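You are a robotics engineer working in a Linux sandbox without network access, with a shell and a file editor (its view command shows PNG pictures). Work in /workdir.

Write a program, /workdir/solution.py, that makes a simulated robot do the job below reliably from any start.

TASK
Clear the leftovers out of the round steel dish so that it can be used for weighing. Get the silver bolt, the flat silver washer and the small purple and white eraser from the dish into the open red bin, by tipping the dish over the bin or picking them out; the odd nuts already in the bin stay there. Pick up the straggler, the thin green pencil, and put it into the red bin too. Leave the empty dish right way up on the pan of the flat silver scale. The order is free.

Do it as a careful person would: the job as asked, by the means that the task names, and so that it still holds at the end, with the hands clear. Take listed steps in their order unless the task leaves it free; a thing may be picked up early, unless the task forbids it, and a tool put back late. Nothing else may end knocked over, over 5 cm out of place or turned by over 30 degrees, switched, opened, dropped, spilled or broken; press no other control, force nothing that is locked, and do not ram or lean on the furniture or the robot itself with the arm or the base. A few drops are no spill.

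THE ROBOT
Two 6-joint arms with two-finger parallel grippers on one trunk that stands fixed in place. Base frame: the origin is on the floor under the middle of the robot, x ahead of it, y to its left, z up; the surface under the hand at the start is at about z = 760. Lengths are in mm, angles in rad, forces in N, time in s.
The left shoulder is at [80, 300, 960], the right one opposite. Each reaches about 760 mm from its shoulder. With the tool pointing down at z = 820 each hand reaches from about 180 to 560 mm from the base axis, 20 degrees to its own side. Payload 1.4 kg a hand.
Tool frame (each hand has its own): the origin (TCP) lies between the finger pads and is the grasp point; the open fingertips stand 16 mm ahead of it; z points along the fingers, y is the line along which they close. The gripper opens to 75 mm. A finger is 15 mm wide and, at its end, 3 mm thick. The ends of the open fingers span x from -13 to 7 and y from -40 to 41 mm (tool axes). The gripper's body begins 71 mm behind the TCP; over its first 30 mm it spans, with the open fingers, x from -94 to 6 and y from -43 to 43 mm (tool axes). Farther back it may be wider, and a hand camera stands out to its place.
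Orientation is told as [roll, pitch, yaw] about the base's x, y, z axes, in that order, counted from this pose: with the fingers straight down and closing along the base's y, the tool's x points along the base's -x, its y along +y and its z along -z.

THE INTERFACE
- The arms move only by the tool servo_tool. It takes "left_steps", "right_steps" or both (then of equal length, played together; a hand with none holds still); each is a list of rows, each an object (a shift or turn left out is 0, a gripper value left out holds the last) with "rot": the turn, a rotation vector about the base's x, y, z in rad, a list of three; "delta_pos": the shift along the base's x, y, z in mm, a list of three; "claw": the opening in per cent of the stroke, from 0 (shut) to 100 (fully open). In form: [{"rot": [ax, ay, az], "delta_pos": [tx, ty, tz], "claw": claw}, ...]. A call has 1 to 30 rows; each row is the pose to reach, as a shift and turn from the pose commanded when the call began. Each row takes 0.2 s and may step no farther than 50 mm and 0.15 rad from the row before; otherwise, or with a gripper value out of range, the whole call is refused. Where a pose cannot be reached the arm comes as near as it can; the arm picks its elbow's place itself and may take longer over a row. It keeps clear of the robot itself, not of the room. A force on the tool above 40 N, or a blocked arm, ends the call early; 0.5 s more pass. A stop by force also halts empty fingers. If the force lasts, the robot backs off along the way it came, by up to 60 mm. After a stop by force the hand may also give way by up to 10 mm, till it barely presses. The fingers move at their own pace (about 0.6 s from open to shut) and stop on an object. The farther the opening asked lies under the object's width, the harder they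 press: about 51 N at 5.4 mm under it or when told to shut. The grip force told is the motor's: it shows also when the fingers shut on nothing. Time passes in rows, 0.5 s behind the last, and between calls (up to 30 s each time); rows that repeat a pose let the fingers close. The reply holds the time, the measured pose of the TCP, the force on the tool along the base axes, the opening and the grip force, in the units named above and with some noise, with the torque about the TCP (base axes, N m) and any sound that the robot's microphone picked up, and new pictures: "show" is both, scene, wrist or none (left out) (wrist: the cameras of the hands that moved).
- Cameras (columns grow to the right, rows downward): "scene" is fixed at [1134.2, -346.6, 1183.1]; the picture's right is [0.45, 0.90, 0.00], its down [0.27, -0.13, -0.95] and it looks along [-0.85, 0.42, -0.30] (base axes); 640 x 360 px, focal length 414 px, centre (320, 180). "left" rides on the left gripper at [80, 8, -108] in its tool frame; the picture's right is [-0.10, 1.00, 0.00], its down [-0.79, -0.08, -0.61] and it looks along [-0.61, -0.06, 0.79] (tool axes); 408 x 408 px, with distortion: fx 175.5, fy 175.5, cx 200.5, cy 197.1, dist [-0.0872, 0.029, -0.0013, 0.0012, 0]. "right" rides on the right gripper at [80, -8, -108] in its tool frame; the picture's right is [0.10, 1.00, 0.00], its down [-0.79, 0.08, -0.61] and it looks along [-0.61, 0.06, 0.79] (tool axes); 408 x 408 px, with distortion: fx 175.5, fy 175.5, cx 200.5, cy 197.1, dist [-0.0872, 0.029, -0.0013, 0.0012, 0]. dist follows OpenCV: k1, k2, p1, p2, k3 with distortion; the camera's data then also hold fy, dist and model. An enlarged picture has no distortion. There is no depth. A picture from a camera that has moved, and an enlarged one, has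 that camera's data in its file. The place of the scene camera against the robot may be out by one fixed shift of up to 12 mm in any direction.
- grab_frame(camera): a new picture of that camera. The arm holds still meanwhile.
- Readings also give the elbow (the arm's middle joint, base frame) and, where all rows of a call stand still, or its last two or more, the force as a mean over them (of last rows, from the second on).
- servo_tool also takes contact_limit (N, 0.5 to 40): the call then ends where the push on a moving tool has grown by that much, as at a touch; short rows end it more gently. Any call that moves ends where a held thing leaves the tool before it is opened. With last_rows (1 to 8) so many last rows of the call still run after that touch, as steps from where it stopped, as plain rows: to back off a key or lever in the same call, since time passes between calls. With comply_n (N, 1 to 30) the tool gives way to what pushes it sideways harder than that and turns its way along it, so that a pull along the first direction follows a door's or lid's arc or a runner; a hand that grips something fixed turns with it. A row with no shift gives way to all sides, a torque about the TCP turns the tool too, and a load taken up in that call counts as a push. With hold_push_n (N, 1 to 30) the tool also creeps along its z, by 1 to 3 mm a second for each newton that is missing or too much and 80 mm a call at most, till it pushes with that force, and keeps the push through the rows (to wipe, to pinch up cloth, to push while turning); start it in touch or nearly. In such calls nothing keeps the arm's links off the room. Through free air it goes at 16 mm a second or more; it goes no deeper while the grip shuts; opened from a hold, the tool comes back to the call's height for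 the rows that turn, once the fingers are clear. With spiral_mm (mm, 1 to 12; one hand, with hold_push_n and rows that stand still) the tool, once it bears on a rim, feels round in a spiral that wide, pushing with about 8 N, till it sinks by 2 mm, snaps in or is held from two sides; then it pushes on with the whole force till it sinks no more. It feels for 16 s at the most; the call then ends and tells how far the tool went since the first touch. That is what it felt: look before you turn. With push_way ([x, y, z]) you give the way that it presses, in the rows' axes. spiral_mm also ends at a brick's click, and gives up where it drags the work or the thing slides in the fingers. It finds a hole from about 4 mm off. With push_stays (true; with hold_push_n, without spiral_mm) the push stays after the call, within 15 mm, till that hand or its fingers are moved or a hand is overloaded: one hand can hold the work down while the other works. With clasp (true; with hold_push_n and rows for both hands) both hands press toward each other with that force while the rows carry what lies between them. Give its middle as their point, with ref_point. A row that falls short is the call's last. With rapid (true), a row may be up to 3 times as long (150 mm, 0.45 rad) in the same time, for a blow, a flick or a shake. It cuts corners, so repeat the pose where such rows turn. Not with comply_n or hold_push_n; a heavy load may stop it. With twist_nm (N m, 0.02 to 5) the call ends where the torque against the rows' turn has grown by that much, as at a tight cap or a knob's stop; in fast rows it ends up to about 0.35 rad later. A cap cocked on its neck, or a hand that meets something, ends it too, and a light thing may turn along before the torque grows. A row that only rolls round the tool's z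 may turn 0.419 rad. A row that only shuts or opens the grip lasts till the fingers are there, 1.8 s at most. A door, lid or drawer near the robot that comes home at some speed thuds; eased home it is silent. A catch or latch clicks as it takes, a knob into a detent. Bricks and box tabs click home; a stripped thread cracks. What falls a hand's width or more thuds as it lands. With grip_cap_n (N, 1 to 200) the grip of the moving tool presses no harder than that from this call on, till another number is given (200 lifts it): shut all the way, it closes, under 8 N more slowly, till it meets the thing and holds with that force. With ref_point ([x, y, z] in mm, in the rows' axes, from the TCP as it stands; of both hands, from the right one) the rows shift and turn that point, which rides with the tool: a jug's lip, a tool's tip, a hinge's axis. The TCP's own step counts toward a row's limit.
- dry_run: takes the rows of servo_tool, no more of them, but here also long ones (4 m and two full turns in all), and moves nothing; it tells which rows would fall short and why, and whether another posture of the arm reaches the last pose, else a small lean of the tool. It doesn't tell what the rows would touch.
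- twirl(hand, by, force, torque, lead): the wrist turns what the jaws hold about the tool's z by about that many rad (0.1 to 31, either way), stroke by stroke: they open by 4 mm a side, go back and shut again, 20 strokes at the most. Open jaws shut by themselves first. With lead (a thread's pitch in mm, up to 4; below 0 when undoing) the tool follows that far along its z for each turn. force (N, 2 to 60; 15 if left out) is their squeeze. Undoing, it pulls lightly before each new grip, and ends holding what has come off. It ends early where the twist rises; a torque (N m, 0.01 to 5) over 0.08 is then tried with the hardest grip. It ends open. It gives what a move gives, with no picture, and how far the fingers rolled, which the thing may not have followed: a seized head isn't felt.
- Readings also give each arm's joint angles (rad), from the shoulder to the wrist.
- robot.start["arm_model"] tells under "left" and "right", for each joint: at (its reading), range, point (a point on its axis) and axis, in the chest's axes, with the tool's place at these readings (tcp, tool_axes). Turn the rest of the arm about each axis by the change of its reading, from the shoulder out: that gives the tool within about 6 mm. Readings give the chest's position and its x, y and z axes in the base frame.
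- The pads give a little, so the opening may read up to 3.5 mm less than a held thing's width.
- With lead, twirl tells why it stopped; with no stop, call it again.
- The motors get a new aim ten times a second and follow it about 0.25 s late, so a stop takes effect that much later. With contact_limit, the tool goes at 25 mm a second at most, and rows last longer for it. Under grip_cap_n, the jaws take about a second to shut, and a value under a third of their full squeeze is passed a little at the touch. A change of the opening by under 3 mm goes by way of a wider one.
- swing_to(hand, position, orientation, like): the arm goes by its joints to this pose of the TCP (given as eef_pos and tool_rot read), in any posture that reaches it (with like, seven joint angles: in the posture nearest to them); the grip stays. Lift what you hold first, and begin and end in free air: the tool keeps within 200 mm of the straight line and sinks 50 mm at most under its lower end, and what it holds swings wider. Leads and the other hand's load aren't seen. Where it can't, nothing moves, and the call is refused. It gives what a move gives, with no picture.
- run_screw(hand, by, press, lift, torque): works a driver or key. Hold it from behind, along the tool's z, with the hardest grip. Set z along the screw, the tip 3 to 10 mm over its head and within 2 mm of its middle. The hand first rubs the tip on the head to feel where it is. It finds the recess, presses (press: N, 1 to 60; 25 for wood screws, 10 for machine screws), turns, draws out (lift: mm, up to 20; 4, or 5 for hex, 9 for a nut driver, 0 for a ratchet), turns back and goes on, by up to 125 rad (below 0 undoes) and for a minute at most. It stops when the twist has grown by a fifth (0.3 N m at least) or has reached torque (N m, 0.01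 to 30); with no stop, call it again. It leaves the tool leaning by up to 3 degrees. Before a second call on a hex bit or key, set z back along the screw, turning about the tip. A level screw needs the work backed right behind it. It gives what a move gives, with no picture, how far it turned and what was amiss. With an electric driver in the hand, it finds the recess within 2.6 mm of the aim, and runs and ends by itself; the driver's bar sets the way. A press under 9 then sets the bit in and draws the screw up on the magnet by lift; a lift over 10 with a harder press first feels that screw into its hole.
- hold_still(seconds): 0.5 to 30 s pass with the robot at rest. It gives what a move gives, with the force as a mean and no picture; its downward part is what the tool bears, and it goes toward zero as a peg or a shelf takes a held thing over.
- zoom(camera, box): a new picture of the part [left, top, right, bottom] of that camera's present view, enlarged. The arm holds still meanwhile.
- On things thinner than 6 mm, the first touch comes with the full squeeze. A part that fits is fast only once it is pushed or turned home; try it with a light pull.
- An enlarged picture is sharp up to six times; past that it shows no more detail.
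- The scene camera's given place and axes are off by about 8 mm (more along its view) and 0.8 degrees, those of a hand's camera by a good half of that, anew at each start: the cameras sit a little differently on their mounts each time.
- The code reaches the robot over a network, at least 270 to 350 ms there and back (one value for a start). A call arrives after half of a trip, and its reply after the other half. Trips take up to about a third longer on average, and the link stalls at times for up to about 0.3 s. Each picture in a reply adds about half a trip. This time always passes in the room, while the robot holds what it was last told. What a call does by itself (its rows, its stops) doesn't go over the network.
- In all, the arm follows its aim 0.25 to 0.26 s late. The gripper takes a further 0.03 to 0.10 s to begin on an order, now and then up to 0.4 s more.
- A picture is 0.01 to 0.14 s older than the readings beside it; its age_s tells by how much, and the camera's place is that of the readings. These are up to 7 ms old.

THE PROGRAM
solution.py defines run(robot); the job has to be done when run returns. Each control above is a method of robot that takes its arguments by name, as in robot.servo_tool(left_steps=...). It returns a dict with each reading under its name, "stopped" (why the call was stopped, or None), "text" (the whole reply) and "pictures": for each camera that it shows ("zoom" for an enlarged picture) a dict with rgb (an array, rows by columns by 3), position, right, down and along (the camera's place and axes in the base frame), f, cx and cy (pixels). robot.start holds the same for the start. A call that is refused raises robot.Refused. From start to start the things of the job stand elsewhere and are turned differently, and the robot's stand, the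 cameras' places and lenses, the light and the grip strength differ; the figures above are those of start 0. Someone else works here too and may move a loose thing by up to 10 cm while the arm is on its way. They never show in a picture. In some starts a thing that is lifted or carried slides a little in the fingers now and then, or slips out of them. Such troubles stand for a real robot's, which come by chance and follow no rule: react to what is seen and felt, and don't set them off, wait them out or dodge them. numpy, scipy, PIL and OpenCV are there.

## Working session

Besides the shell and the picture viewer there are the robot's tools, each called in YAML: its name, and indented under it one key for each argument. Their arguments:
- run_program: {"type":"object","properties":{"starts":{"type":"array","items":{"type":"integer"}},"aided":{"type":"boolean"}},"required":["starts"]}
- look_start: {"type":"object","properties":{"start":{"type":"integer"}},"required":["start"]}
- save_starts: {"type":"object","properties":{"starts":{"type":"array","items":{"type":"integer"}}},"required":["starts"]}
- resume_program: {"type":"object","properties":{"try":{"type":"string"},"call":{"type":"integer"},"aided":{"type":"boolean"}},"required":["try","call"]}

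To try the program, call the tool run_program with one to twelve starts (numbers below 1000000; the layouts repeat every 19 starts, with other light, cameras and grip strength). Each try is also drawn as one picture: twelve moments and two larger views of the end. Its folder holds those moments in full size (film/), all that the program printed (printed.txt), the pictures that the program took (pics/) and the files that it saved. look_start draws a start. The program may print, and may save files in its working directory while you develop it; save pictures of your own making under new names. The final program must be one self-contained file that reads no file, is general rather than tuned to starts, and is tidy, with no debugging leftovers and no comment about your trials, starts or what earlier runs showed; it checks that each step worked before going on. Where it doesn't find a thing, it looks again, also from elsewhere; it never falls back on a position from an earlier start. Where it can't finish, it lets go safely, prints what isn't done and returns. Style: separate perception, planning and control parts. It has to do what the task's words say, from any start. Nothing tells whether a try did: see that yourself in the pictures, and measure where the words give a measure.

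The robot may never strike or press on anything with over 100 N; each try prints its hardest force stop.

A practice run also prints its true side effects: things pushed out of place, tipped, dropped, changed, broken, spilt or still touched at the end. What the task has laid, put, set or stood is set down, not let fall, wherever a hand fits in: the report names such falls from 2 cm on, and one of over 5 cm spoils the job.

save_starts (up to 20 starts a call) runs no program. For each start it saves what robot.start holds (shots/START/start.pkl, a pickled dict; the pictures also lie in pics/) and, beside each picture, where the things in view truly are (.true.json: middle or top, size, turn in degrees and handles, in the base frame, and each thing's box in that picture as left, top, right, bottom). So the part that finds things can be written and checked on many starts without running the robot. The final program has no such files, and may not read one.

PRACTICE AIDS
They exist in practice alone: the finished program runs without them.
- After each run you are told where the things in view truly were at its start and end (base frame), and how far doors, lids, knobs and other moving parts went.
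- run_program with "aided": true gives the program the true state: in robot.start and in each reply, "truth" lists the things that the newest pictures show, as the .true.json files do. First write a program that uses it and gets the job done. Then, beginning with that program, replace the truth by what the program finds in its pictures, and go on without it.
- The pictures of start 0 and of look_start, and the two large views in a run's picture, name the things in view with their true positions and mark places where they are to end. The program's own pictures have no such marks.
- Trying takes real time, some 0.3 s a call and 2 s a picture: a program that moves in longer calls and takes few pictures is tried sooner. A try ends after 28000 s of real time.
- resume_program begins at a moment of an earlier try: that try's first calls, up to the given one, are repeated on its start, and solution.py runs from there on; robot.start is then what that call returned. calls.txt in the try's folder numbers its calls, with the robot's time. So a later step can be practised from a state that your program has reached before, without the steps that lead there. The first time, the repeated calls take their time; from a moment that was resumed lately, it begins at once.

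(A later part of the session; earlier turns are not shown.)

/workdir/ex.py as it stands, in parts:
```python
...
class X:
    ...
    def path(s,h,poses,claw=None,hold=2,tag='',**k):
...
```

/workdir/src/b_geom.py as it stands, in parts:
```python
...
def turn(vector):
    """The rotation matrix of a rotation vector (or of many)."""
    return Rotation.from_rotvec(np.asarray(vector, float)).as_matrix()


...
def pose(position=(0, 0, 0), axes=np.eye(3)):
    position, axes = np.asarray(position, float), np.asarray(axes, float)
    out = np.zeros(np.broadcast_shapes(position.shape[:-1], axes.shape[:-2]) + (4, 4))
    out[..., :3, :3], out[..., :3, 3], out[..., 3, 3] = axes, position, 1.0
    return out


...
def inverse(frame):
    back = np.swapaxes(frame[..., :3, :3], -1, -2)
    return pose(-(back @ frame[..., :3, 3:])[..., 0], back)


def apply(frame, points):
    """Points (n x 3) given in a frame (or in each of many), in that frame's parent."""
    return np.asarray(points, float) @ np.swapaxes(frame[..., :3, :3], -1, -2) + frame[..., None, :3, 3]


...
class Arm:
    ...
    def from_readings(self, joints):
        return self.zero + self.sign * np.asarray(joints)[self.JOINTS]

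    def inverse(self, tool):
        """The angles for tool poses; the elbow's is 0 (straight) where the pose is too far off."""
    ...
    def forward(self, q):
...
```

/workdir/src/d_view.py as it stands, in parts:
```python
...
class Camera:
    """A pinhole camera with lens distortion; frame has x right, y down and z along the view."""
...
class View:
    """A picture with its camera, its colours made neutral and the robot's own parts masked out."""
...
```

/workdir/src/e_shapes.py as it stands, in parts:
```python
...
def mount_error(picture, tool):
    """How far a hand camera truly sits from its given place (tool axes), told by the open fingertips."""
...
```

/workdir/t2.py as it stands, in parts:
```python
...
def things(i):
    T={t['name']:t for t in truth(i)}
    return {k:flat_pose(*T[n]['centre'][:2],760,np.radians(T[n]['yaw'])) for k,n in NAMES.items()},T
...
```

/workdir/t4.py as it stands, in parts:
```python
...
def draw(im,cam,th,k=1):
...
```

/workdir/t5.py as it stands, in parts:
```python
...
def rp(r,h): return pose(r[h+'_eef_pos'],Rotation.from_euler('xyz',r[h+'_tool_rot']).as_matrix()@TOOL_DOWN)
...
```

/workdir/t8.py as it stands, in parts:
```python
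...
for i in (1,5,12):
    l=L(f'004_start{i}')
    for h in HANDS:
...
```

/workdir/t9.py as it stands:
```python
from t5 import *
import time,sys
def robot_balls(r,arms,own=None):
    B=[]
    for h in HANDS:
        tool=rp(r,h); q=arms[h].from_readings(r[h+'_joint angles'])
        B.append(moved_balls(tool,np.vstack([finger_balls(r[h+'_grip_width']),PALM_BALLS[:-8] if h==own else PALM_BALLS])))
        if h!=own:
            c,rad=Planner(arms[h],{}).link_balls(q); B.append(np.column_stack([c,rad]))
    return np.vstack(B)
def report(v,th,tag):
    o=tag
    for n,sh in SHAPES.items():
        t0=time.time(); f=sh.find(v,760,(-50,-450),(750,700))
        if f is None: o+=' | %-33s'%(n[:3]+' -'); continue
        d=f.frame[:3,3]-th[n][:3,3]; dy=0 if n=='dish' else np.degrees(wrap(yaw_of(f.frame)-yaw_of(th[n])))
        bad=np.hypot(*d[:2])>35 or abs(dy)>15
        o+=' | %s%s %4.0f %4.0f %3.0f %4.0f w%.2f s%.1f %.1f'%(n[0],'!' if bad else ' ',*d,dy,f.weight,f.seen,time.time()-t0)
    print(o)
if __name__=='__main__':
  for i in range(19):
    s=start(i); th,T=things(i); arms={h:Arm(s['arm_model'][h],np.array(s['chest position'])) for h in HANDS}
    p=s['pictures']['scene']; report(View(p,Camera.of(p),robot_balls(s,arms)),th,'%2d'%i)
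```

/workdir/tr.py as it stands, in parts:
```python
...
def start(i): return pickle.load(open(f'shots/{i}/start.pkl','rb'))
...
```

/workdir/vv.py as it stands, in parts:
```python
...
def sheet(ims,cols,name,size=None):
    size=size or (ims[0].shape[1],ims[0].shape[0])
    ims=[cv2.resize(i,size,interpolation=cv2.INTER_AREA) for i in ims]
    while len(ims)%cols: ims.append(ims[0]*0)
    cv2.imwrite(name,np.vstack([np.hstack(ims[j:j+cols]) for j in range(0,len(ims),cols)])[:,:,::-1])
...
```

```bash
cd /workdir && cat runs/004_start1/solution.py; cat > t10.py <<'E'
from t9 import *
for i in (1,5,12):
    th,T=things(i); l=L(f'004_start{i}'); s=l[0][2]; arms={h:Arm(s['arm_model'][h],np.array(s['chest position'])) for h in HANDS}
    ims=[]
    for n,k,r in l:
      for c,p in r['pictures'].items():
        if c in HANDS:
            tool=rp(r,c); v=View(p,Camera.of(p),robot_balls(r,arms,c),tool)
            report(v,th,'%2d %s %2d'%(i,c[0],len(ims))); ims.append(draw((p['rgb']*(.5+.5*v.free[...,None])).astype('uint8'),v.camera,th)[:300])
    sheet(ims,4,f'v/h{i}.png')
E
python t10.py
```

```text
import sys; sys.path.insert(0,'/workdir')
from ex import *
def run(robot):
    robot=Rec(robot)
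    try: go(robot)
    finally: robot.save()
def go(robot):
    x=X(robot); T=x.T; sp=robot.start['pictures']['scene']
    d=np.array(T['steel parts dish']['centre']); b=np.array(T['parts bin']['centre']); sc=np.array(T['kitchen scale']['centre'])
    x.line('left',shifted(x.cmd['left'],[0,0,90]),show='both')
    x.zoom_at('scene',sp,b,120); x.zoom_at('scene',sp,d,50); x.zoom_at('scene',sp,sc,80)
    for p,rpy in (([430,300,1000],[0,-5,0]),([440,330,990],[0,-5,50]),([440,330,990],[0,-5,-50]),([470,200,930],[0,-5,-15]),([500,130,880],[0,-10,-20]),([400,300,1000],[30,-10,0]),([400,300,1000],[-30,-10,0])):
        x.joint('left',P(p,rpy),show='wrist')
    for p,rpy in (([480,-200,950],[0,-5,10]),([500,-100,900],[0,-15,25]),([440,-250,930],[0,0,-60]),([440,-250,930],[0,0,80])):
        r=x.joint('right',P(p,rpy),show='wrist')
    cam=sp['position']; az=np.degrees(np.arctan2(cam[1]+200,cam[0]-420))
    if abs(az)<60:
      for yaw,claw in ((az,100),(az,0),(az+(90 if az<0 else -90),0)):
        r=x.joint('right',P([420,-200,900],[0,0,yaw]),claw=claw,hold=5,show='wrist')
        x.zoom_at('scene',sp,[420,-200,960],95)
 1 r  0 | bin -                             | d!  217  -69   3    0 w0.61 s0.9 0.1 | s!  262  300   3    7 w0.48 s1.0 1.8 | p   -23  -26   0    2 w0.71 s0.5 0.0
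 1 l  1 | b    -7    0  -3   -8 w0.33 s0.7 0.2 | d!  248  582   1    0 w0.52 s0.8 0.1 | s!  -89  255  12   89 w0.47 s0.8 1.7 | p   -16   21   0    2 w0.92 s1.0 0.0
 1 l  2 | b     4    8   6   -2 w0.59 s0.7 0.2 | d    -9    6  -4    0 w0.44 s0.5 0.1 | s! -252  315   3  -91 w0.35 s1.0 1.8 | p   -18   21   0    2 w0.97 s1.0 0.0
 1 l  3 | b    -2   11   5   -3 w0.55 s0.9 0.2 | d    -8   12  -3    0 w0.64 s0.9 0.1 | s!  -77  526   6  -90 w0.05 s1.0 1.8 | p   -13   18   0    2 w1.00 s1.0 0.0
 1 l  4 | b    -2   -0  -3   -0 w0.67 s0.9 0.2 | d    -9    8   2    0 w0.61 s0.9 0.1 | s!  -75  525   4  -91 w0.07 s0.9 1.8 | p!  264  266   0  105 w0.00 s1.0 0.0
 1 l  5 | b    12   -7  -0   -1 w0.61 s0.6 0.2 | d     2    9  -2    0 w0.68 s0.8 0.1 | s! -295 -293  -0  -97 w0.15 s0.9 1.8 | p   -11   12   0    3 w0.69 s0.5 0.0
 1 l  6 | b     5    8  -1   -0 w0.43 s0.5 0.2 | d    -2   17  -4    0 w0.68 s0.9 0.1 | s    -2   10  -3   -0 w0.63 s0.8 1.8 | p    -7   15   0    1 w0.99 s1.0 0.0
 1 l  7 | b     0    8  -1    1 w0.19 s0.2 0.2 | d     0   12   5    0 w0.71 s0.9 0.1 | s!   49  347   1   17 w0.35 s0.8 1.8 | p    -4   12   0    2 w0.95 s1.0 0.0
 1 l  8 | b     6    9   2   -1 w0.73 s0.8 0.2 | d    -6   15  -5    0 w0.73 s0.9 0.1 | s!  326  609  -3  175 w0.46 s1.0 1.8 | pen -                            
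 1 l  9 | b!   -6    7 -11  180 w0.49 s0.4 0.2 | d   -11   10  -5    0 w0.71 s1.0 0.1 | s!  170 -325  -1  -88 w0.41 s1.0 1.8 | p   -17   17   0    3 w0.99 s1.0 0.0
 1 r 10 | bin -                             | d!  -30  -48  -4    0 w0.63 s0.8 0.1 | s    -6   -2   2    2 w0.87 s0.9 1.7 | p   -12  -20   0    3 w1.00 s1.0 0.0
 1 r 11 | b!   41  -60  -1   89 w0.01 s0.5 0.2 | d!  -20  -43  -5    0 w0.61 s1.0 0.1 | s    -3   -1   4    1 w0.62 s0.7 1.8 | p    -5  -13   0    3 w0.98 s1.0 0.0
 1 r 12 | b! 1085 -723   0  -47 w0.03 s0.4 0.2 | d!  265 -411   0    0 w0.36 s0.9 0.1 | s    -7    4  -0    2 w0.72 s0.8 1.8 | pen -                            
 1 r 13 | bin -                             | d! -511  373   3    0 w0.44 s0.9 0.1 | s    -1  -17   3    2 w0.71 s0.8 1.8 | p!    8  -29   0 -176 w0.16 s1.0 0.0
 1 r 14 | bin -                             | d!  231 -140   5    0 w0.33 s0.9 0.1 | s   -12   -0   1    1 w0.70 s0.9 1.9 | p   -12  -14   0    3 w0.71 s0.5 0.0
 1 r 15 | bin -                             | d!  232 -137  -1    0 w0.38 s0.9 0.2 | s    -5    3   3    2 w0.84 s0.8 1.8 | p   -12  -13   0    3 w0.71 s0.5 0.0
 1 r 16 | bin -                             | d! -466  256   1    0 w0.40 s0.7 0.1 | s    -1   -1   7    2 w0.86 s0.8 1.8 | p!    3  -20   0 -175 w0.51 s0.5 0.0
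 5 r  0 | bin -                             | d     8  -10  15    0 w0.67 s0.7 0.1 | s    -2   -4   7   -3 w0.86 s0.7 1.9 | p     8   11   0   -3 w0.71 s0.5 0.0
 5 l  1 | b    13   -7 -11   -1 w0.59 s0.6 0.2 | d   -14    2   0    0 w0.58 s0.5 0.1 | s!  367  964  -0  -93 w0.63 s0.8 1.8 | p!  -38   37   0   -0 w0.88 s1.0 0.0
 5 l  2 | b    11   -9 -10   -1 w0.75 s0.7 0.2 | d!  -22   38  -2    0 w0.49 s0.6 0.1 | s! -252  459  14  -92 w0.46 s1.0 1.8 | p!  -33   29   0   -1 w0.97 s1.0 0.0
 5 l  3 | b    12  -10  -9   -2 w0.46 s0.9 0.2 | d   -23   15  -3    0 w0.56 s1.0 0.1 | s!    4  289  -4 -106 w0.37 s1.0 1.8 | p!  -22   30   0   -1 w0.97 s1.0 0.0
 5 l  4 | b    13   -5 -12   -2 w0.53 s0.8 0.2 | d!  243  554   1    0 w0.43 s1.0 0.1 | s!  -36  645  -6  108 w0.01 s0.9 1.9 | p!  192  257   0  108 w0.00 s1.0 0.0
 5 l  5 | b     2   -9  -7   -2 w0.73 s0.6 0.2 | d!   78  125  -2    0 w0.44 s0.9 0.1 | s!  -39  630 -18  -65 w0.02 s0.9 1.8 | p!  259  155   0  -25 w0.01 s1.0 0.0
 5 l  6 | b!   73  -24  -7  -92 w0.68 s0.6 0.2 | d!  -30   29  -4    0 w0.57 s0.7 0.1 | s!  250 -320  -0   86 w0.72 s0.9 1.8 | p   -13   21   0   -2 w1.00 s1.0 0.0
 5 l  7 | b!   22    1  -8  179 w0.39 s0.3 0.2 | d    -1   -5  -3    0 w0.81 s0.8 0.1 | s!  269 -274  -0  175 w0.53 s0.6 1.9 | p    -7   16   0   -1 w1.00 s1.0 0.0
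 5 l  8 | b    18   -2  -9    0 w0.67 s0.9 0.2 | d!  -48   36   6    0 w0.35 s0.5 0.1 | s!  109  698  -0  112 w0.00 s0.9 1.8 | pen -                            
 5 l  9 | b    11  -12 -14   -1 w0.67 s0.6 0.2 | d!  -15   40   3    0 w0.56 s1.0 0.1 | s!  -25   66   2   -1 w0.46 s1.0 1.9 | p!  287  138   0  -14 w0.73 s1.0 0.0
 5 r 10 | b!  366 -332   0  153 w0.00 s0.2 0.1 | d     7   13   8    0 w0.57 s1.0 0.1 | s    -9   -0   4   -3 w0.88 s0.9 1.7 | p     2    9   0   -3 w0.89 s1.0 0.0
 5 r 11 | b    11    5   7    2 w0.57 s0.5 0.2 | d    11   17   2    0 w0.52 s0.8 0.1 | s!   77  334   1    2 w0.55 s0.9 1.7 | p    -7    6   0   -3 w0.89 s1.0 0.0
 5 r 12 | b! 1032 -801   1   -8 w0.00 s0.6 0.2 | d!  -72 -308  -1    0 w0.27 s0.9 0.1 | s     2   -2   6   -3 w0.90 s0.9 1.8 | p    15    6   0   -3 w0.86 s1.0 0.0
 5 r 13 | bin -                             | d!   -3  -39  -4    0 w0.42 s0.5 0.1 | s    -7   -7   3   -3 w0.83 s1.0 1.8 | p    -3    4   0   -3 w0.71 s0.5 0.0
12 r  0 | b!  669 -860  -1 -140 w0.02 s0.3 0.3 | d!   -1  -47  -1    0 w0.51 s0.6 0.1 | s     7   -7   4   -4 w0.84 s0.8 1.8 | p    31    1   0   -4 w0.71 s0.5 0.0
12 l  1 | b     6    4  -2   -0 w0.54 s0.5 0.2 | d!  119 -248  -2    0 w0.61 s1.0 0.1 | s!  240  -30   1  -92 w0.64 s0.9 1.9 | pen -                            
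12 l  2 | b     7   10  -6   -0 w0.66 s0.8 0.2 | d!  199 -359   0    0 w0.47 s1.0 0.1 | s! -244  361  15  -90 w0.51 s1.0 1.8 | p!  124  205   0  101 w0.00 s1.0 0.0
12 l  3 | b    -2   12  -7   -1 w0.63 s1.0 0.2 | d    -6    7  -6    0 w0.71 s0.8 0.1 | s!  -74  522  11  120 w0.03 s1.0 1.8 | p!    9    6   0  179 w0.43 s1.0 0.0
12 l  4 | b    -2    8  -7   -0 w0.53 s0.9 0.2 | d   -16    9  -6    0 w0.60 s0.6 0.1 | s!  -59  542   5  120 w0.04 s1.0 1.8 | p!  127  210   0  101 w0.01 s1.0 0.0
12 l  5 | b     6   -3  -7   -0 w0.69 s0.6 0.2 | d    -1    2  -5    0 w0.70 s0.7 0.1 | s!  -46  581  26  -60 w0.03 s0.6 1.8 | p!   21    5   0  179 w0.05 s1.0 0.0
12 l  6 | b    16    4  -9   -0 w0.58 s0.6 0.2 | d    -3    4  -7    0 w0.77 s0.8 0.1 | s!  235 -302   1   90 w0.60 s0.9 1.9 | p!  130  231   0  -80 w0.43 s0.5 0.0
12 l  7 | b!   21  -33  -0  -90 w0.25 s0.2 0.2 | d     0    1  -5    0 w0.72 s0.9 0.1 | s!  230 -291   3   92 w0.65 s0.7 1.8 | p!  134  304   0 -153 w0.00 s1.0 0.0
12 l  8 | b     6   12 -10    0 w0.71 s0.9 0.2 | d     0    9  -2    0 w0.78 s0.9 0.1 | s!  -29  689   4 -150 w0.00 s1.0 1.8 | p     8    8   0   -1 w0.71 s0.5 0.0
12 l  9 | b    12   -2 -12   -0 w0.52 s0.5 0.2 | d    -4    9  -5    0 w0.68 s1.0 0.1 | s!  356 -469   2 -179 w0.61 s1.0 1.8 | p!   23    3   0  180 w0.05 s1.0 0.0
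12 r 10 | b!  491 -381  -0   73 w0.00 s0.3 0.2 | d    24    8   9    0 w0.72 s1.0 0.1 | s    -3    2  -2   -5 w0.92 s1.0 1.8 | p    17    6   0   -4 w0.71 s0.5 0.0
12 r 11 | b!   95   37  -3  -92 w0.13 s0.7 0.2 | d    14    6   9    0 w0.73 s0.7 0.1 | s   -11    1  -1   -4 w0.49 s0.5 1.8 | p!  -30   19   0    0 w0.02 s1.0 0.0
12 r 12 | b! 1907 -1129  -0  -44 w0.08 s0.8 0.2 | d!  194 -277   6    0 w0.40 s0.9 0.1 | s     7   -4   1   -5 w0.85 s0.9 1.8 | pen -                            
12 r 13 | b!  507 -513  -0 -178 w0.05 s0.4 0.2 | d!  183 -303  -1    0 w0.32 s1.0 0.1 | s     1   -7  -1   -5 w0.82 s0.9 1.8 | p    17    0   0   -6 w0.43 s0.5 0.0
12 r 14 | bin -                             | d    19  -16   7    0 w0.58 s0.5 0.1 | s    -0   -7  -1   -5 w0.89 s0.8 1.9 | p    22   -4   0   -4 w0.71 s0.5 0.0
12 r 15 | bin -                             | d    21  -16   4    0 w0.55 s0.5 0.1 | s    -4   -4   0   -5 w0.74 s0.8 1.8 | p    29   -6   0   -5 w0.85 s1.0 0.0
12 r 16 | bin -                             | d!   14 -327   2    0 w0.24 s1.0 0.1 | s    -3   -8  -0   -5 w0.90 s0.9 1.8 | p    23   -7   0   -5 w0.71 s0.5 0.0
```

View /workdir/v/h5.png

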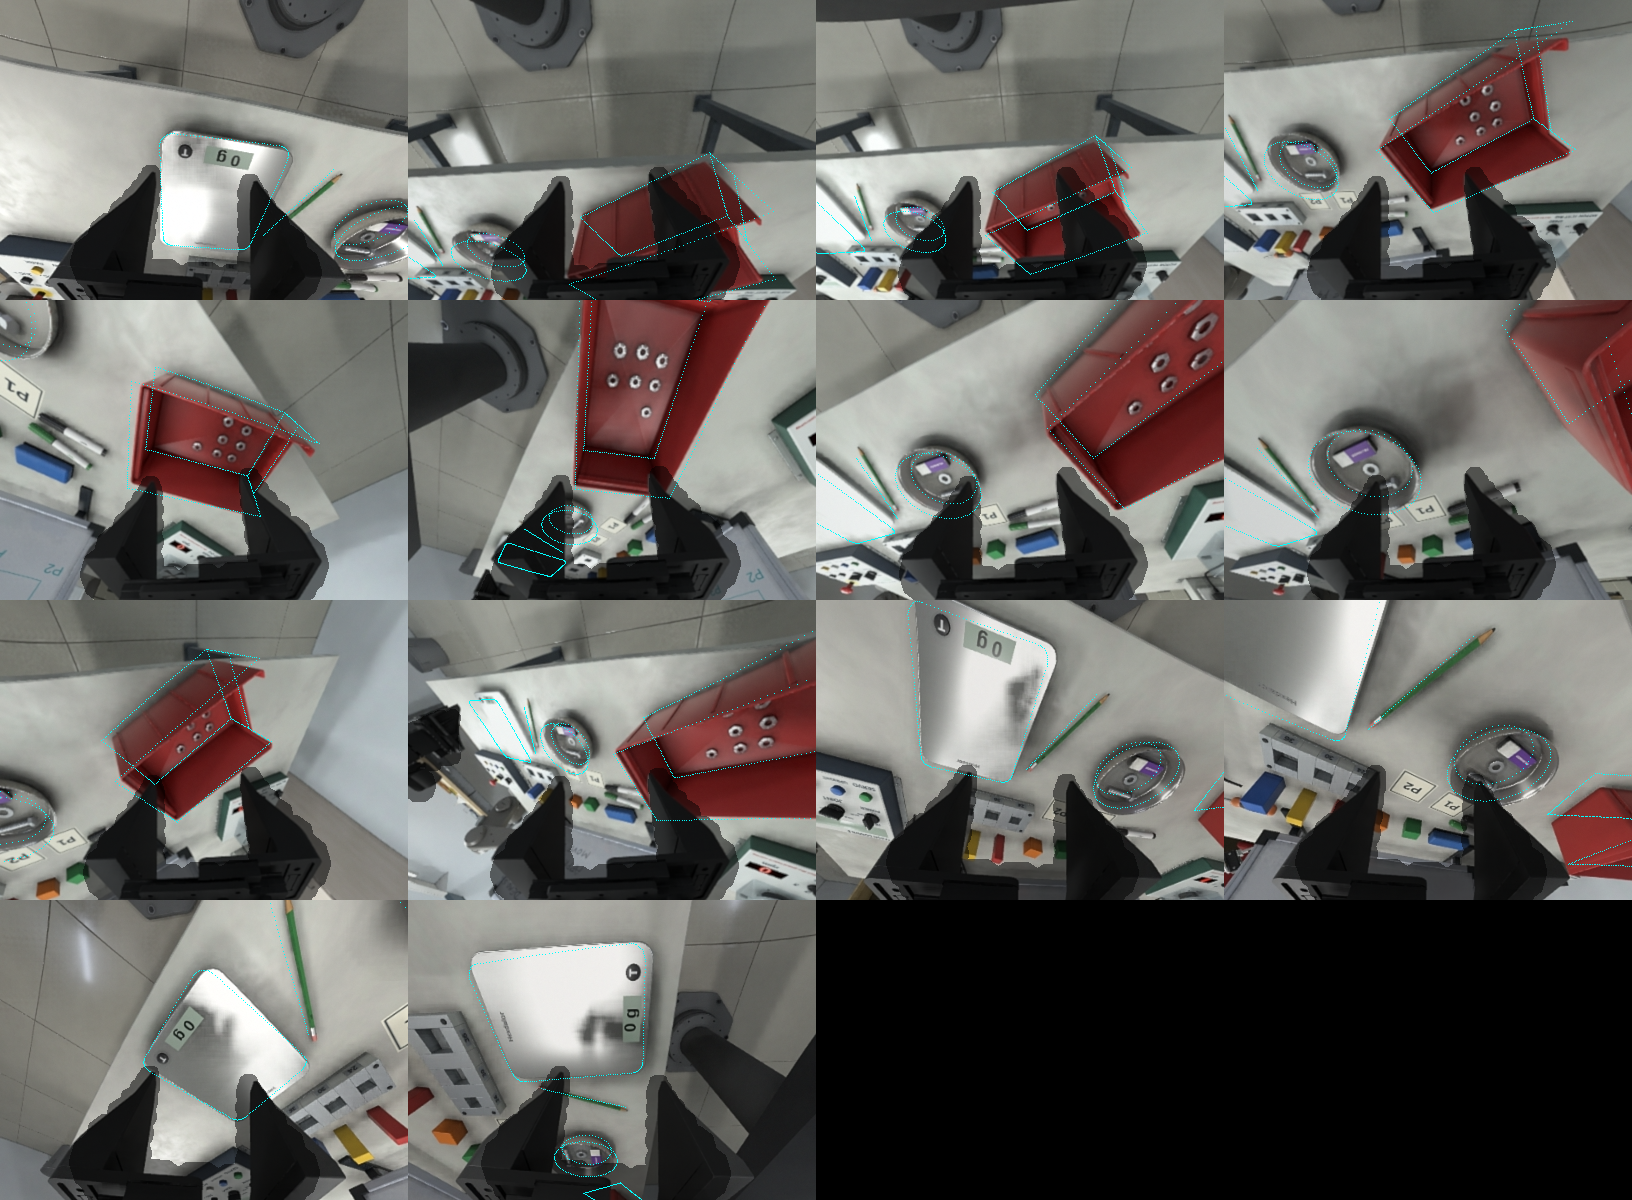

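View /workdir/v/h12.png

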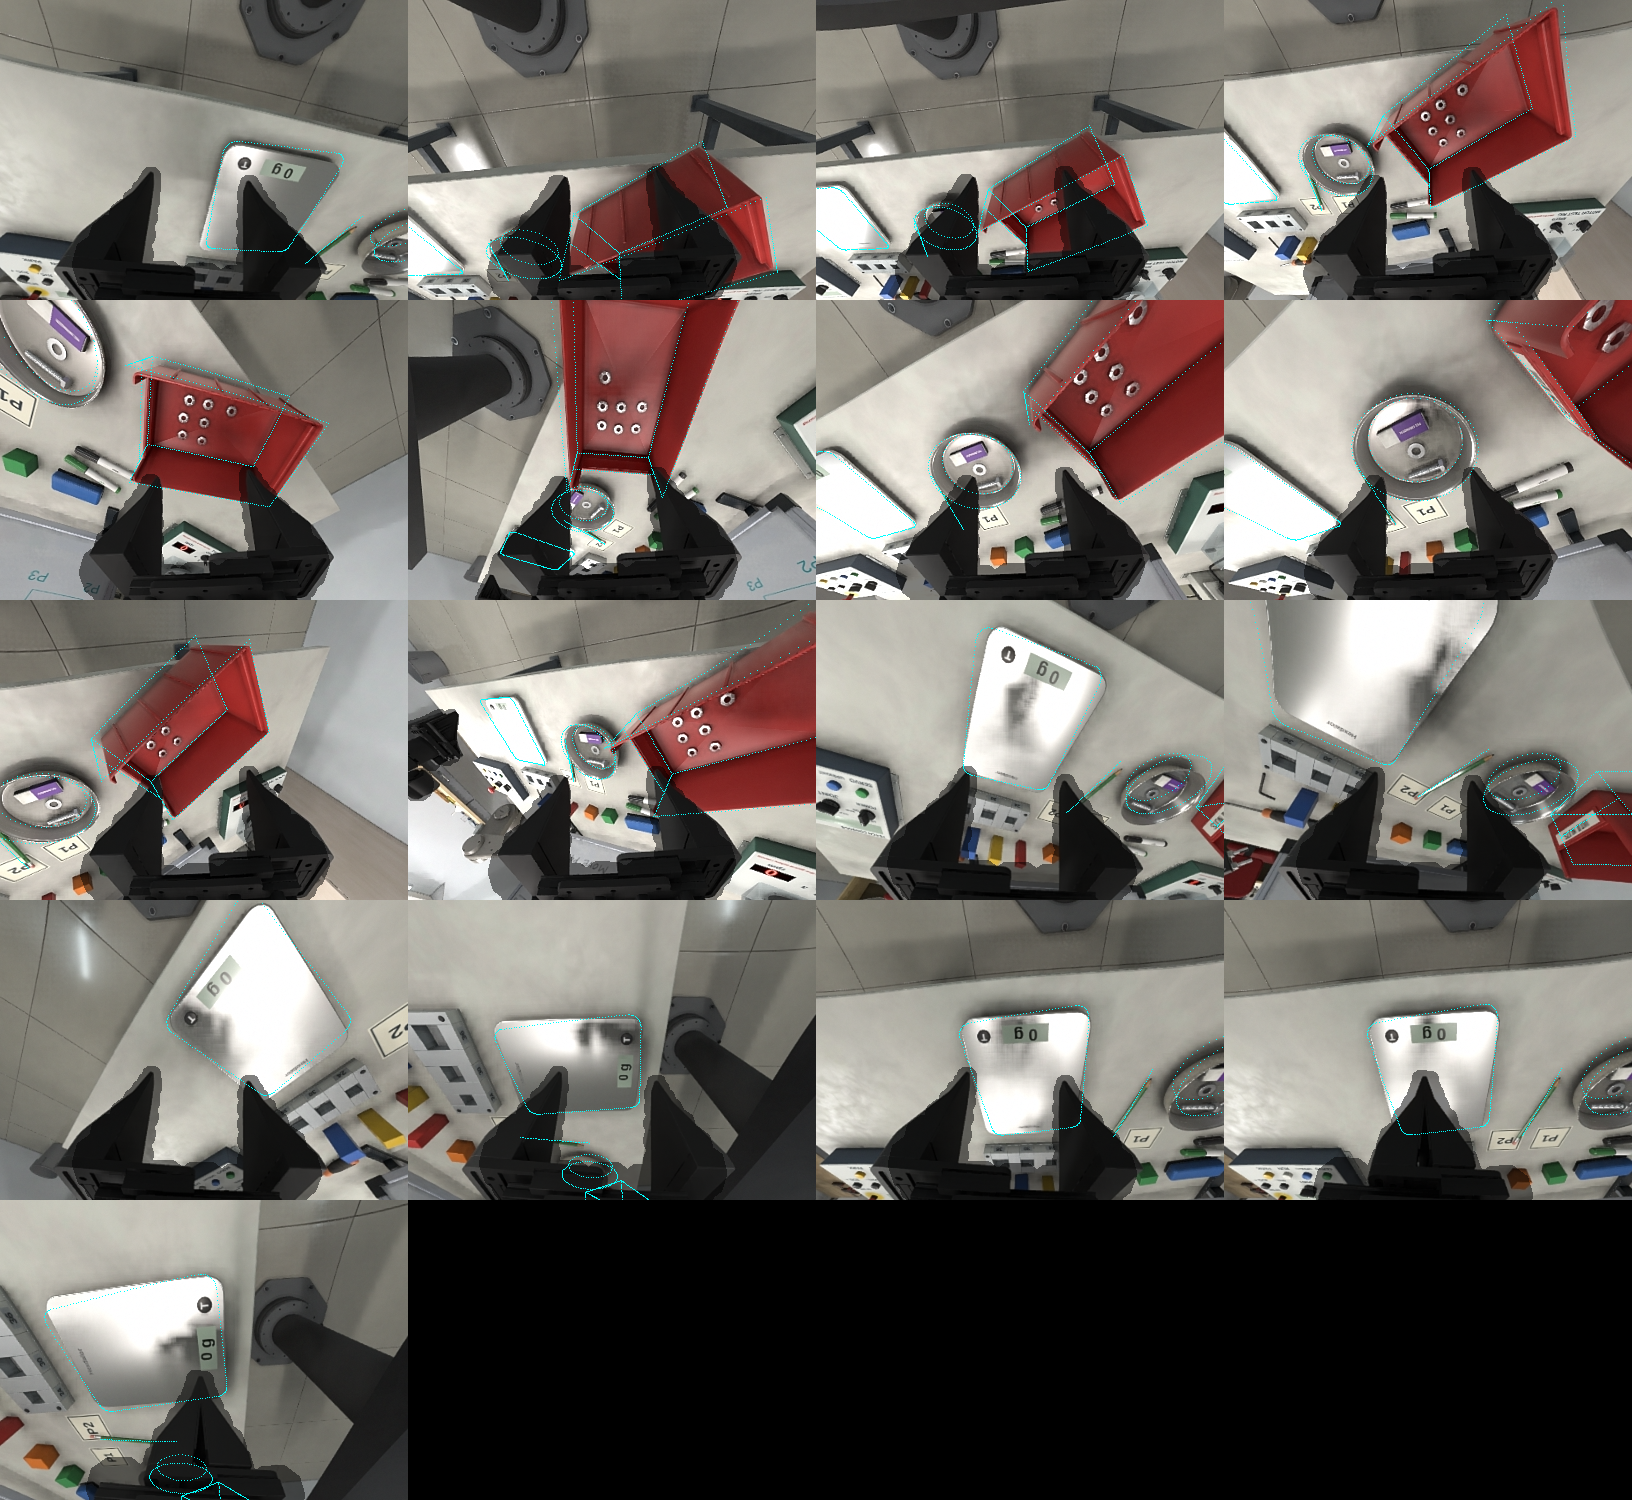

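```bash
cd /workdir && cat > t11.py <<'E'
from t9 import *
def cmds(l,h):
    s=l[0][2]; arm=Arm(s['arm_model'][h],np.array(s['chest position'])); c=rp(s,h); out=[]
    for n,k,r in l[1:]:
        if h+'_steps' in k:
            P=np.array([c]+[pose(c[:3,3]+w['delta_pos'],turn(w['rot'])@c[:3,:3]) for w in k[h+'_steps']]); c=P[-1]
            out.append((arm.inverse(P),arm.from_readings(r[h+'_joint angles']),r,arm))
    return out
if __name__=='__main__':
  np.set_printoptions(precision=1,suppress=True,linewidth=200)
  for Q,q,r,arm in cmds(L('005_start0'),'left'):
    n=len(Q); d=Q[-1]-Q[max(0,n-8)]
    print('%5.1f'%r['time'],n,'q',np.degrees(q).round(0),'move',np.degrees(d),'err',np.degrees(q-Q[-1]),'w',r['left_grip_width'], 'fk',(arm.forward(q)[:3,3]-rp(r,'left')[:3,3]))
E
python t11.py
```

```text
  9.5 17 q [-32.  19. 111.  20.  43. -73.] move [-11.7   7.1   3.9 -20.4  15.6 -26.6] err [ 0.2 -0.7 -0.   0.2 -0.3  0.5] w 26.2 fk [ 0.3 -0.3 -0. ]
 12.1 8 q [-29.  29. 111.   7.  42. -70.] move [  3.4  10.    0.4 -13.1  -1.7   3.9] err [-0.2 -1.1  0.3  0.5  0.6 -0.3] w 26.2 fk [0.2 0.4 0.5]
 13.8 4 q [-29.  30. 111.   6.  42. -70.] move [ 0.1  1.1  0.  -1.2 -0.1  0.1] err [-0.3 -1.   0.3  0.3  0.7 -0.3] w 26.2 fk [-0.3  0.1 -0.3]
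 16.1 7 q [-29.  30. 111.   5.  42. -70.] move [0. 0. 0. 0. 0. 0.] err [-0.1 -0.7  0.  -0.1  0.7 -0.5] w 4.6 fk [ 0.1  0.2 -0.2]
 19.1 10 q [-29.  21. 108.  25.  41. -69.] move [-0.1 -8.3 -3.6 11.9  0.  -0.1] err [ 0.   2.1  1.2  3.1 -0.4  0.7] w 4.6 fk [-0.1  0.1 -0.7]
 25.5 27 q [ 27.  23.  60.  69. -18.  35.] move [  2.8  13.   10.3 -14.7  -4.    7.2] err [-0.3  0.2  0.4  1.2  2.2  0.3] w 4.7 fk [ 0.4 -0.   0. ]
 29.4 14 q [11. 17. 72. 58.  8. 51.] move [-6.8 -0.7  1.  -1.8 11.   3.8] err [ 0.   1.6  1.   1.5 -0.8 -0.5] w 4.7 fk [-0.2  0.   0.1]
 32.3 9 q [ 0. 16. 77. 53. 25. 51.] move [-7.8 -0.4  4.  -4.2 14.3  1.2] err [-0.   1.4  0.3  2.2 -2.1 -1.3] w 4.7 fk [0.  0.2 0.2]
 34.9 8 q [-6. 14. 84. 44. 33. 58.] move [-6.  -2.4  7.5 -9.1  7.7  7.5] err [-0.   1.9 -0.1  2.5 -2.4 -1.8] w 4.7 fk [ 0.2 -0.2 -0.1]
 37.5 8 q [-11.  13.  91.  34.  39.  67.] move [ -5.4  -1.4   7.  -10.5   6.8   9.3] err [ 0.1  2.   0.   2.3 -2.7 -2. ] w 4.7 fk [ 0.2  0.3 -0.1]
 39.9 7 q [-15.  13.  96.  24.  47.  71.] move [-4.1  1.9  5.2 -9.4  8.1  4. ] err [ 0.   0.3 -0.2  2.4 -2.6 -1.9] w 4.7 fk [-0.  -0.2 -0. ]
 42.3 7 q [-19.  16. 101.  13.  55.  77.] move [ -3.7   3.    4.6 -11.2   7.6   5.8] err [ 0.2  0.2  0.2  1.9 -2.9 -1.8] w 4.7 fk [-0.1 -0.2  0.2]
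 44.7 7 q [-22.  20. 106.  -3.  62.  87.] move [ -3.2   4.    4.1 -15.    7.1   9.7] err [ 0.   0.   0.7  0.7 -2.5 -1.5] w 4.7 fk [-0.  -0.1  0.3]
 46.9 6 q [-24.  23. 107. -12.  65.  93.] move [-1.4  2.7  2.  -9.9  3.1  6.8] err [ 0.1  0.1  0.2  1.8 -2.4 -2.1] w 4.7 fk [ 0.1 -0.1 -0. ]
 53.7 29 q [ 28.  17.  73.  59. -17.  40.] move [ 10.6   0.9   2.3  -0.4 -15.6  -8. ] err [-0.1  0.4  0.5  1.   1.4  0.8] w 4.7 fk [ 0.   0.2 -0.2]
 60.2 29 q [-34.  63.  38.  33. -19.  -6.] move [-10.   10.   -3.9  -7.4  -0.3  -7.4] err [ 0.1 -0.6  2.7  2.3  1.6  1.4] w 4.3 fk [ 0.2  0.3 -0.1]
 62.6 7 q [-34.  65.  39.  29. -19.  -6.] move [ 0.   1.7  2.5 -4.2 -0.  -0. ] err [ 0.1 -0.2  1.1  2.6  1.6  1.3] w 4.3 fk [0.4 0.5 0.3]
 64.7 5 q [-34.  65.  39.  28. -19.  -6.] move [ 0.   0.8  0.7 -1.5  0.   0. ] err [ 0.1 -0.6  0.5  2.8  1.1  1.3] w 4.3 fk [-0.1  0.2 -0.4]
 66.7 5 q [-34.  65.  39.  27. -20.  -6.] move [ 0.   0.9  0.6 -1.5  0.   0. ] err [ 0.3 -1.2  0.2  2.9  0.3  0.8] w 4.3 fk [-0.   0.4 -0.1]
 68.7 5 q [-34.  66.  40.  25. -21.  -7.] move [ 0.   1.   0.4 -1.4  0.   0. ] err [ 0.4 -1.7  0.   2.9 -0.8  0.6] w 4.4 fk [-0.3 -0.3 -0.3]
 70.6 5 q [-34.  66.  40.  24. -21.  -7.] move [ 0.   1.   0.3 -1.3  0.   0. ] err [ 0.5 -2.3 -0.2  2.7 -1.2  0.1] w 4.4 fk [0.7 0.1 0.5]
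 73.1 7 q [-35.  69.  37.  24. -19.  -7.] move [-1.   1.7 -2.5  3.5  1.8  0.6] err [ 0.2 -1.1 -0.  -0.5 -0.5 -0.2] w 26.6 fk [-0.6 -0.3 -0.6]
 75.0 6 q [-34.  58.  48.  26. -19.  -6.] move [  1.2 -12.5  10.6   2.2  -0.9   0.8] err [-0.   0.5  0.3 -0.7  0.2 -0.3] w 26.4 fk [-0.1  0.4 -0.5]
```

save_starts:
  starts: [19,20,21,22,23,24,25,26,27,28,29,30,31,32,33,34,35,36,37]

```text
shots/19: start.pkl, pics/000_scene.true.json, pics/000_right.true.json, pics/000_left.true.json
shots/20: start.pkl, pics/000_scene.true.json, pics/000_right.true.json, pics/000_left.true.json
shots/21: start.pkl, pics/000_scene.true.json, pics/000_right.true.json, pics/000_left.true.json
shots/22: start.pkl, pics/000_scene.true.json, pics/000_right.true.json, pics/000_left.true.json
shots/23: start.pkl, pics/000_scene.true.json, pics/000_right.true.json, pics/000_left.true.json
shots/24: start.pkl, pics/000_scene.true.json, pics/000_right.true.json, pics/000_left.true.json
shots/25: start.pkl, pics/000_scene.true.json, pics/000_right.true.json, pics/000_left.true.json
shots/26: start.pkl, pics/000_scene.true.json, pics/000_right.true.json, pics/000_left.true.json
shots/27: start.pkl, pics/000_scene.true.json, pics/000_right.true.json, pics/000_left.true.json
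shots/28: start.pkl, pics/000_scene.true.json, pics/000_right.true.json, pics/000_left.true.json
shots/29: start.pkl, pics/000_scene.true.json, pics/000_right.true.json, pics/000_left.true.json
shots/30: start.pkl, pics/000_scene.true.json, pics/000_right.true.json, pics/000_left.true.json
shots/31: start.pkl, pics/000_scene.true.json, pics/000_right.true.json, pics/000_left.true.json
shots/32: start.pkl, pics/000_scene.true.json, pics/000_right.true.json, pics/000_left.true.json
shots/33: start.pkl, pics/000_scene.true.json, pics/000_right.true.json, pics/000_left.true.json
shots/34: start.pkl, pics/000_scene.true.json, pics/000_right.true.json, pics/000_left.true.json
shots/35: start.pkl, pics/000_scene.true.json, pics/000_right.true.json, pics/000_left.true.json
shots/36: start.pkl, pics/000_scene.true.json, pics/000_right.true.json, pics/000_left.true.json
shots/37: start.pkl, pics/000_scene.true.json, pics/000_right.true.json, pics/000_left.true.json
```

```bash
cd /workdir && cat > t12.py <<'E'
from t11 import *
np.set_printoptions(precision=2,suppress=True,linewidth=200)
def state(Q,s):
    for d in np.diff(Q,axis=0): s=np.clip(s+d/np.radians(.6),-1,1)
    return s
for run in ('004_start1','004_start5','004_start12'):
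  for h in HANDS:
    s=np.zeros(6); S=[];E=[]
    for Q,q,r,arm in cmds(L(run),h):
        s=state(Q,s); S.append(s); E.append(np.degrees(Q[-1]-q))
    S=np.array(S);E=np.array(E); ok=np.abs(E).max(1)<3; S=S[ok];E=E[ok]
    f=(S*E).sum(0)/(S*S).sum(0); print(run,h,len(S),'f',f,'res',(E-S*f).std(0),'mean',(E-S*f).mean(0))
# load
C=cmds(L('005_start0'),'left'); s=np.zeros(6); rows=[]
g=np.array([[-0.23,0.95,-0.21,67.36],[0.67,0,-0.74,11.89],[-0.71,-0.31,-0.64,32.97],[0,0,0,1]]); com=apply(inverse(g),[[0,0,15]])
for i,(Q,q,r,arm) in enumerate(C):
    s=state(Q,s)
    if 4<=i<=16:
        J=(apply(arm.forward(q+np.eye(6)*1e-4),com)[:,0,2]-apply(arm.forward(q),com)[0,2])/1e-4/1000
        rows.append((s,J,np.degrees(Q[-1]-q))); print(i,s,J,rows[-1][2])
S,J,E=map(np.array,zip(*rows))
for j in range(6):
    A=np.column_stack([S[:,j],J[:,j]]); x=np.linalg.lstsq(A,E[:,j],rcond=None)[0]; print(j,x[0],np.radians(x[1]),(E[:,j]-A@x).std())
E
python t12.py; python - <<'E'
import sys; sys.path.insert(0,'/workdir')
from t5 import *
E=[]
for i in range(38):
    s=start(i)
    for h in HANDS:
        e=mount_error(s['pictures'][h],rp(s,h))
        if e is not None: E.append((h=='left',*e))
E=np.array(E)
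for k in (0,1): print(k,(E[:,0]==k).sum(),np.mean(E[E[:,0]==k,1:],0),np.std(E[E[:,0]==k,1:],0))
sheet([start(i)['pictures']['scene']['rgb'] for i in range(19,38)],4,'v/a.png',(480,270))
E
```

```text
004_start1 left 8 f [0.18 0.48 0.26 0.28 0.34 0.27] res [0.09 0.2  0.27 0.21 0.11 0.1 ] mean [ 0.03 -0.   -0.16 -0.07 -0.12  0.12]
004_start1 right 7 f [0.13 0.46 0.19 0.17 0.39 0.16] res [0.06 0.17 0.21 0.21 0.07 0.1 ] mean [-0.   -0.13  0.   -0.04  0.11 -0.07]
004_start5 left 8 f [0.17 0.61 0.38 0.15 0.35 0.23] res [0.09 0.3  0.26 0.18 0.14 0.1 ] mean [ 0.13  0.17 -0.47  0.14 -0.09  0.  ]
004_start5 right 4 f [0.18 0.61 0.35 0.17 0.19 0.15] res [0.16 0.06 0.33 0.23 0.14 0.07] mean [-0.07 -0.11  0.09 -0.27 -0.02 -0.19]
004_start12 left 8 f [0.24 0.52 0.31 0.15 0.33 0.35] res [0.08 0.16 0.15 0.21 0.08 0.05] mean [ 0.04  0.05 -0.36  0.19  0.02 -0.03]
004_start12 right 7 f [0.21 0.45 0.15 0.19 0.04 0.22] res [0.11 0.16 0.17 0.14 0.08 0.1 ] mean [ 0.   -0.03 -0.15  0.05 -0.01 -0.07]
4 [ 0.81 -1.   -1.    1.   -0.9   0.79] [ 0.   -0.44 -0.35 -0.15  0.06 -0.05] [-0.05 -2.13 -1.22 -3.13  0.43 -0.7 ]
5 [ 1.  1.  1. -1. -1.  1.] [ 0.   -0.4  -0.3  -0.05 -0.06 -0.03] [ 0.35 -0.18 -0.39 -1.19 -2.25 -0.26]
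6 [-1. -1.  1. -1.  1.  1.] [ 0.   -0.4  -0.33 -0.07  0.03  0.02] [-0.02 -1.58 -0.97 -1.49  0.75  0.52]
7 [-1.   -0.84  1.   -1.    1.    1.  ] [ 0.   -0.39 -0.32 -0.07  0.08  0.04] [ 0.02 -1.41 -0.26 -2.23  2.08  1.31]
8 [-1. -1.  1. -1.  1.  1.] [ 0.   -0.39 -0.32 -0.07  0.1   0.05] [ 0.05 -1.9   0.06 -2.53  2.36  1.78]
9 [-1. -1.  1. -1.  1.  1.] [ 0.   -0.38 -0.33 -0.08  0.12  0.06] [-0.12 -2.   -0.   -2.29  2.69  1.95]
10 [-1.  1.  1. -1.  1.  1.] [ 0.   -0.37 -0.32 -0.08  0.12  0.07] [-0.01 -0.26  0.25 -2.39  2.58  1.92]
11 [-1.  1.  1. -1.  1.  1.] [ 0.   -0.37 -0.29 -0.07  0.12  0.08] [-0.19 -0.16 -0.17 -1.94  2.92  1.8 ]
12 [-1.  1.  1. -1.  1.  1.] [ 0.   -0.36 -0.27 -0.06  0.11  0.08] [-0.04 -0.01 -0.7  -0.7   2.5   1.45]
13 [-1.  1.  1. -1.  1.  1.] [ 0.   -0.36 -0.25 -0.06  0.1   0.08] [-0.15 -0.14 -0.21 -1.81  2.42  2.1 ]
14 [ 1.    1.    1.    0.37 -1.   -1.  ] [ 0.   -0.39 -0.31 -0.06 -0.05 -0.02] [ 0.06 -0.36 -0.52 -0.95 -1.41 -0.79]
15 [-1.  1. -1. -1. -1. -1.] [-0.   -0.62 -0.38 -0.13 -0.09 -0.06] [-0.14  0.58 -2.72 -2.33 -1.59 -1.39]
16 [-1.  1.  1. -1. -1. -1.] [ 0.   -0.62 -0.38 -0.14 -0.09 -0.06] [-0.14  0.2  -1.09 -2.6  -1.59 -1.28]
0 0.08396798634462457 837220520.5696131 0.10255407053874173
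1 0.9141475602801098 0.03602874274338337 0.40110066634355906
2 0.7195665894344054 0.061048235303590645 0.4426165515945927
3 0.29042058722885195 0.3550419036064411 0.4934859454966731
4 0.5573745202557144 0.30238370162146994 0.2818534645166984
5 0.38914098517764056 0.33732663838734883 0.23530503916440745
0 37 [-6.8   1.06  3.47] [4.06 3.25 5.05]
1 16 [-4.46 -0.59 -0.24] [2.68 2.91 3.09]
```

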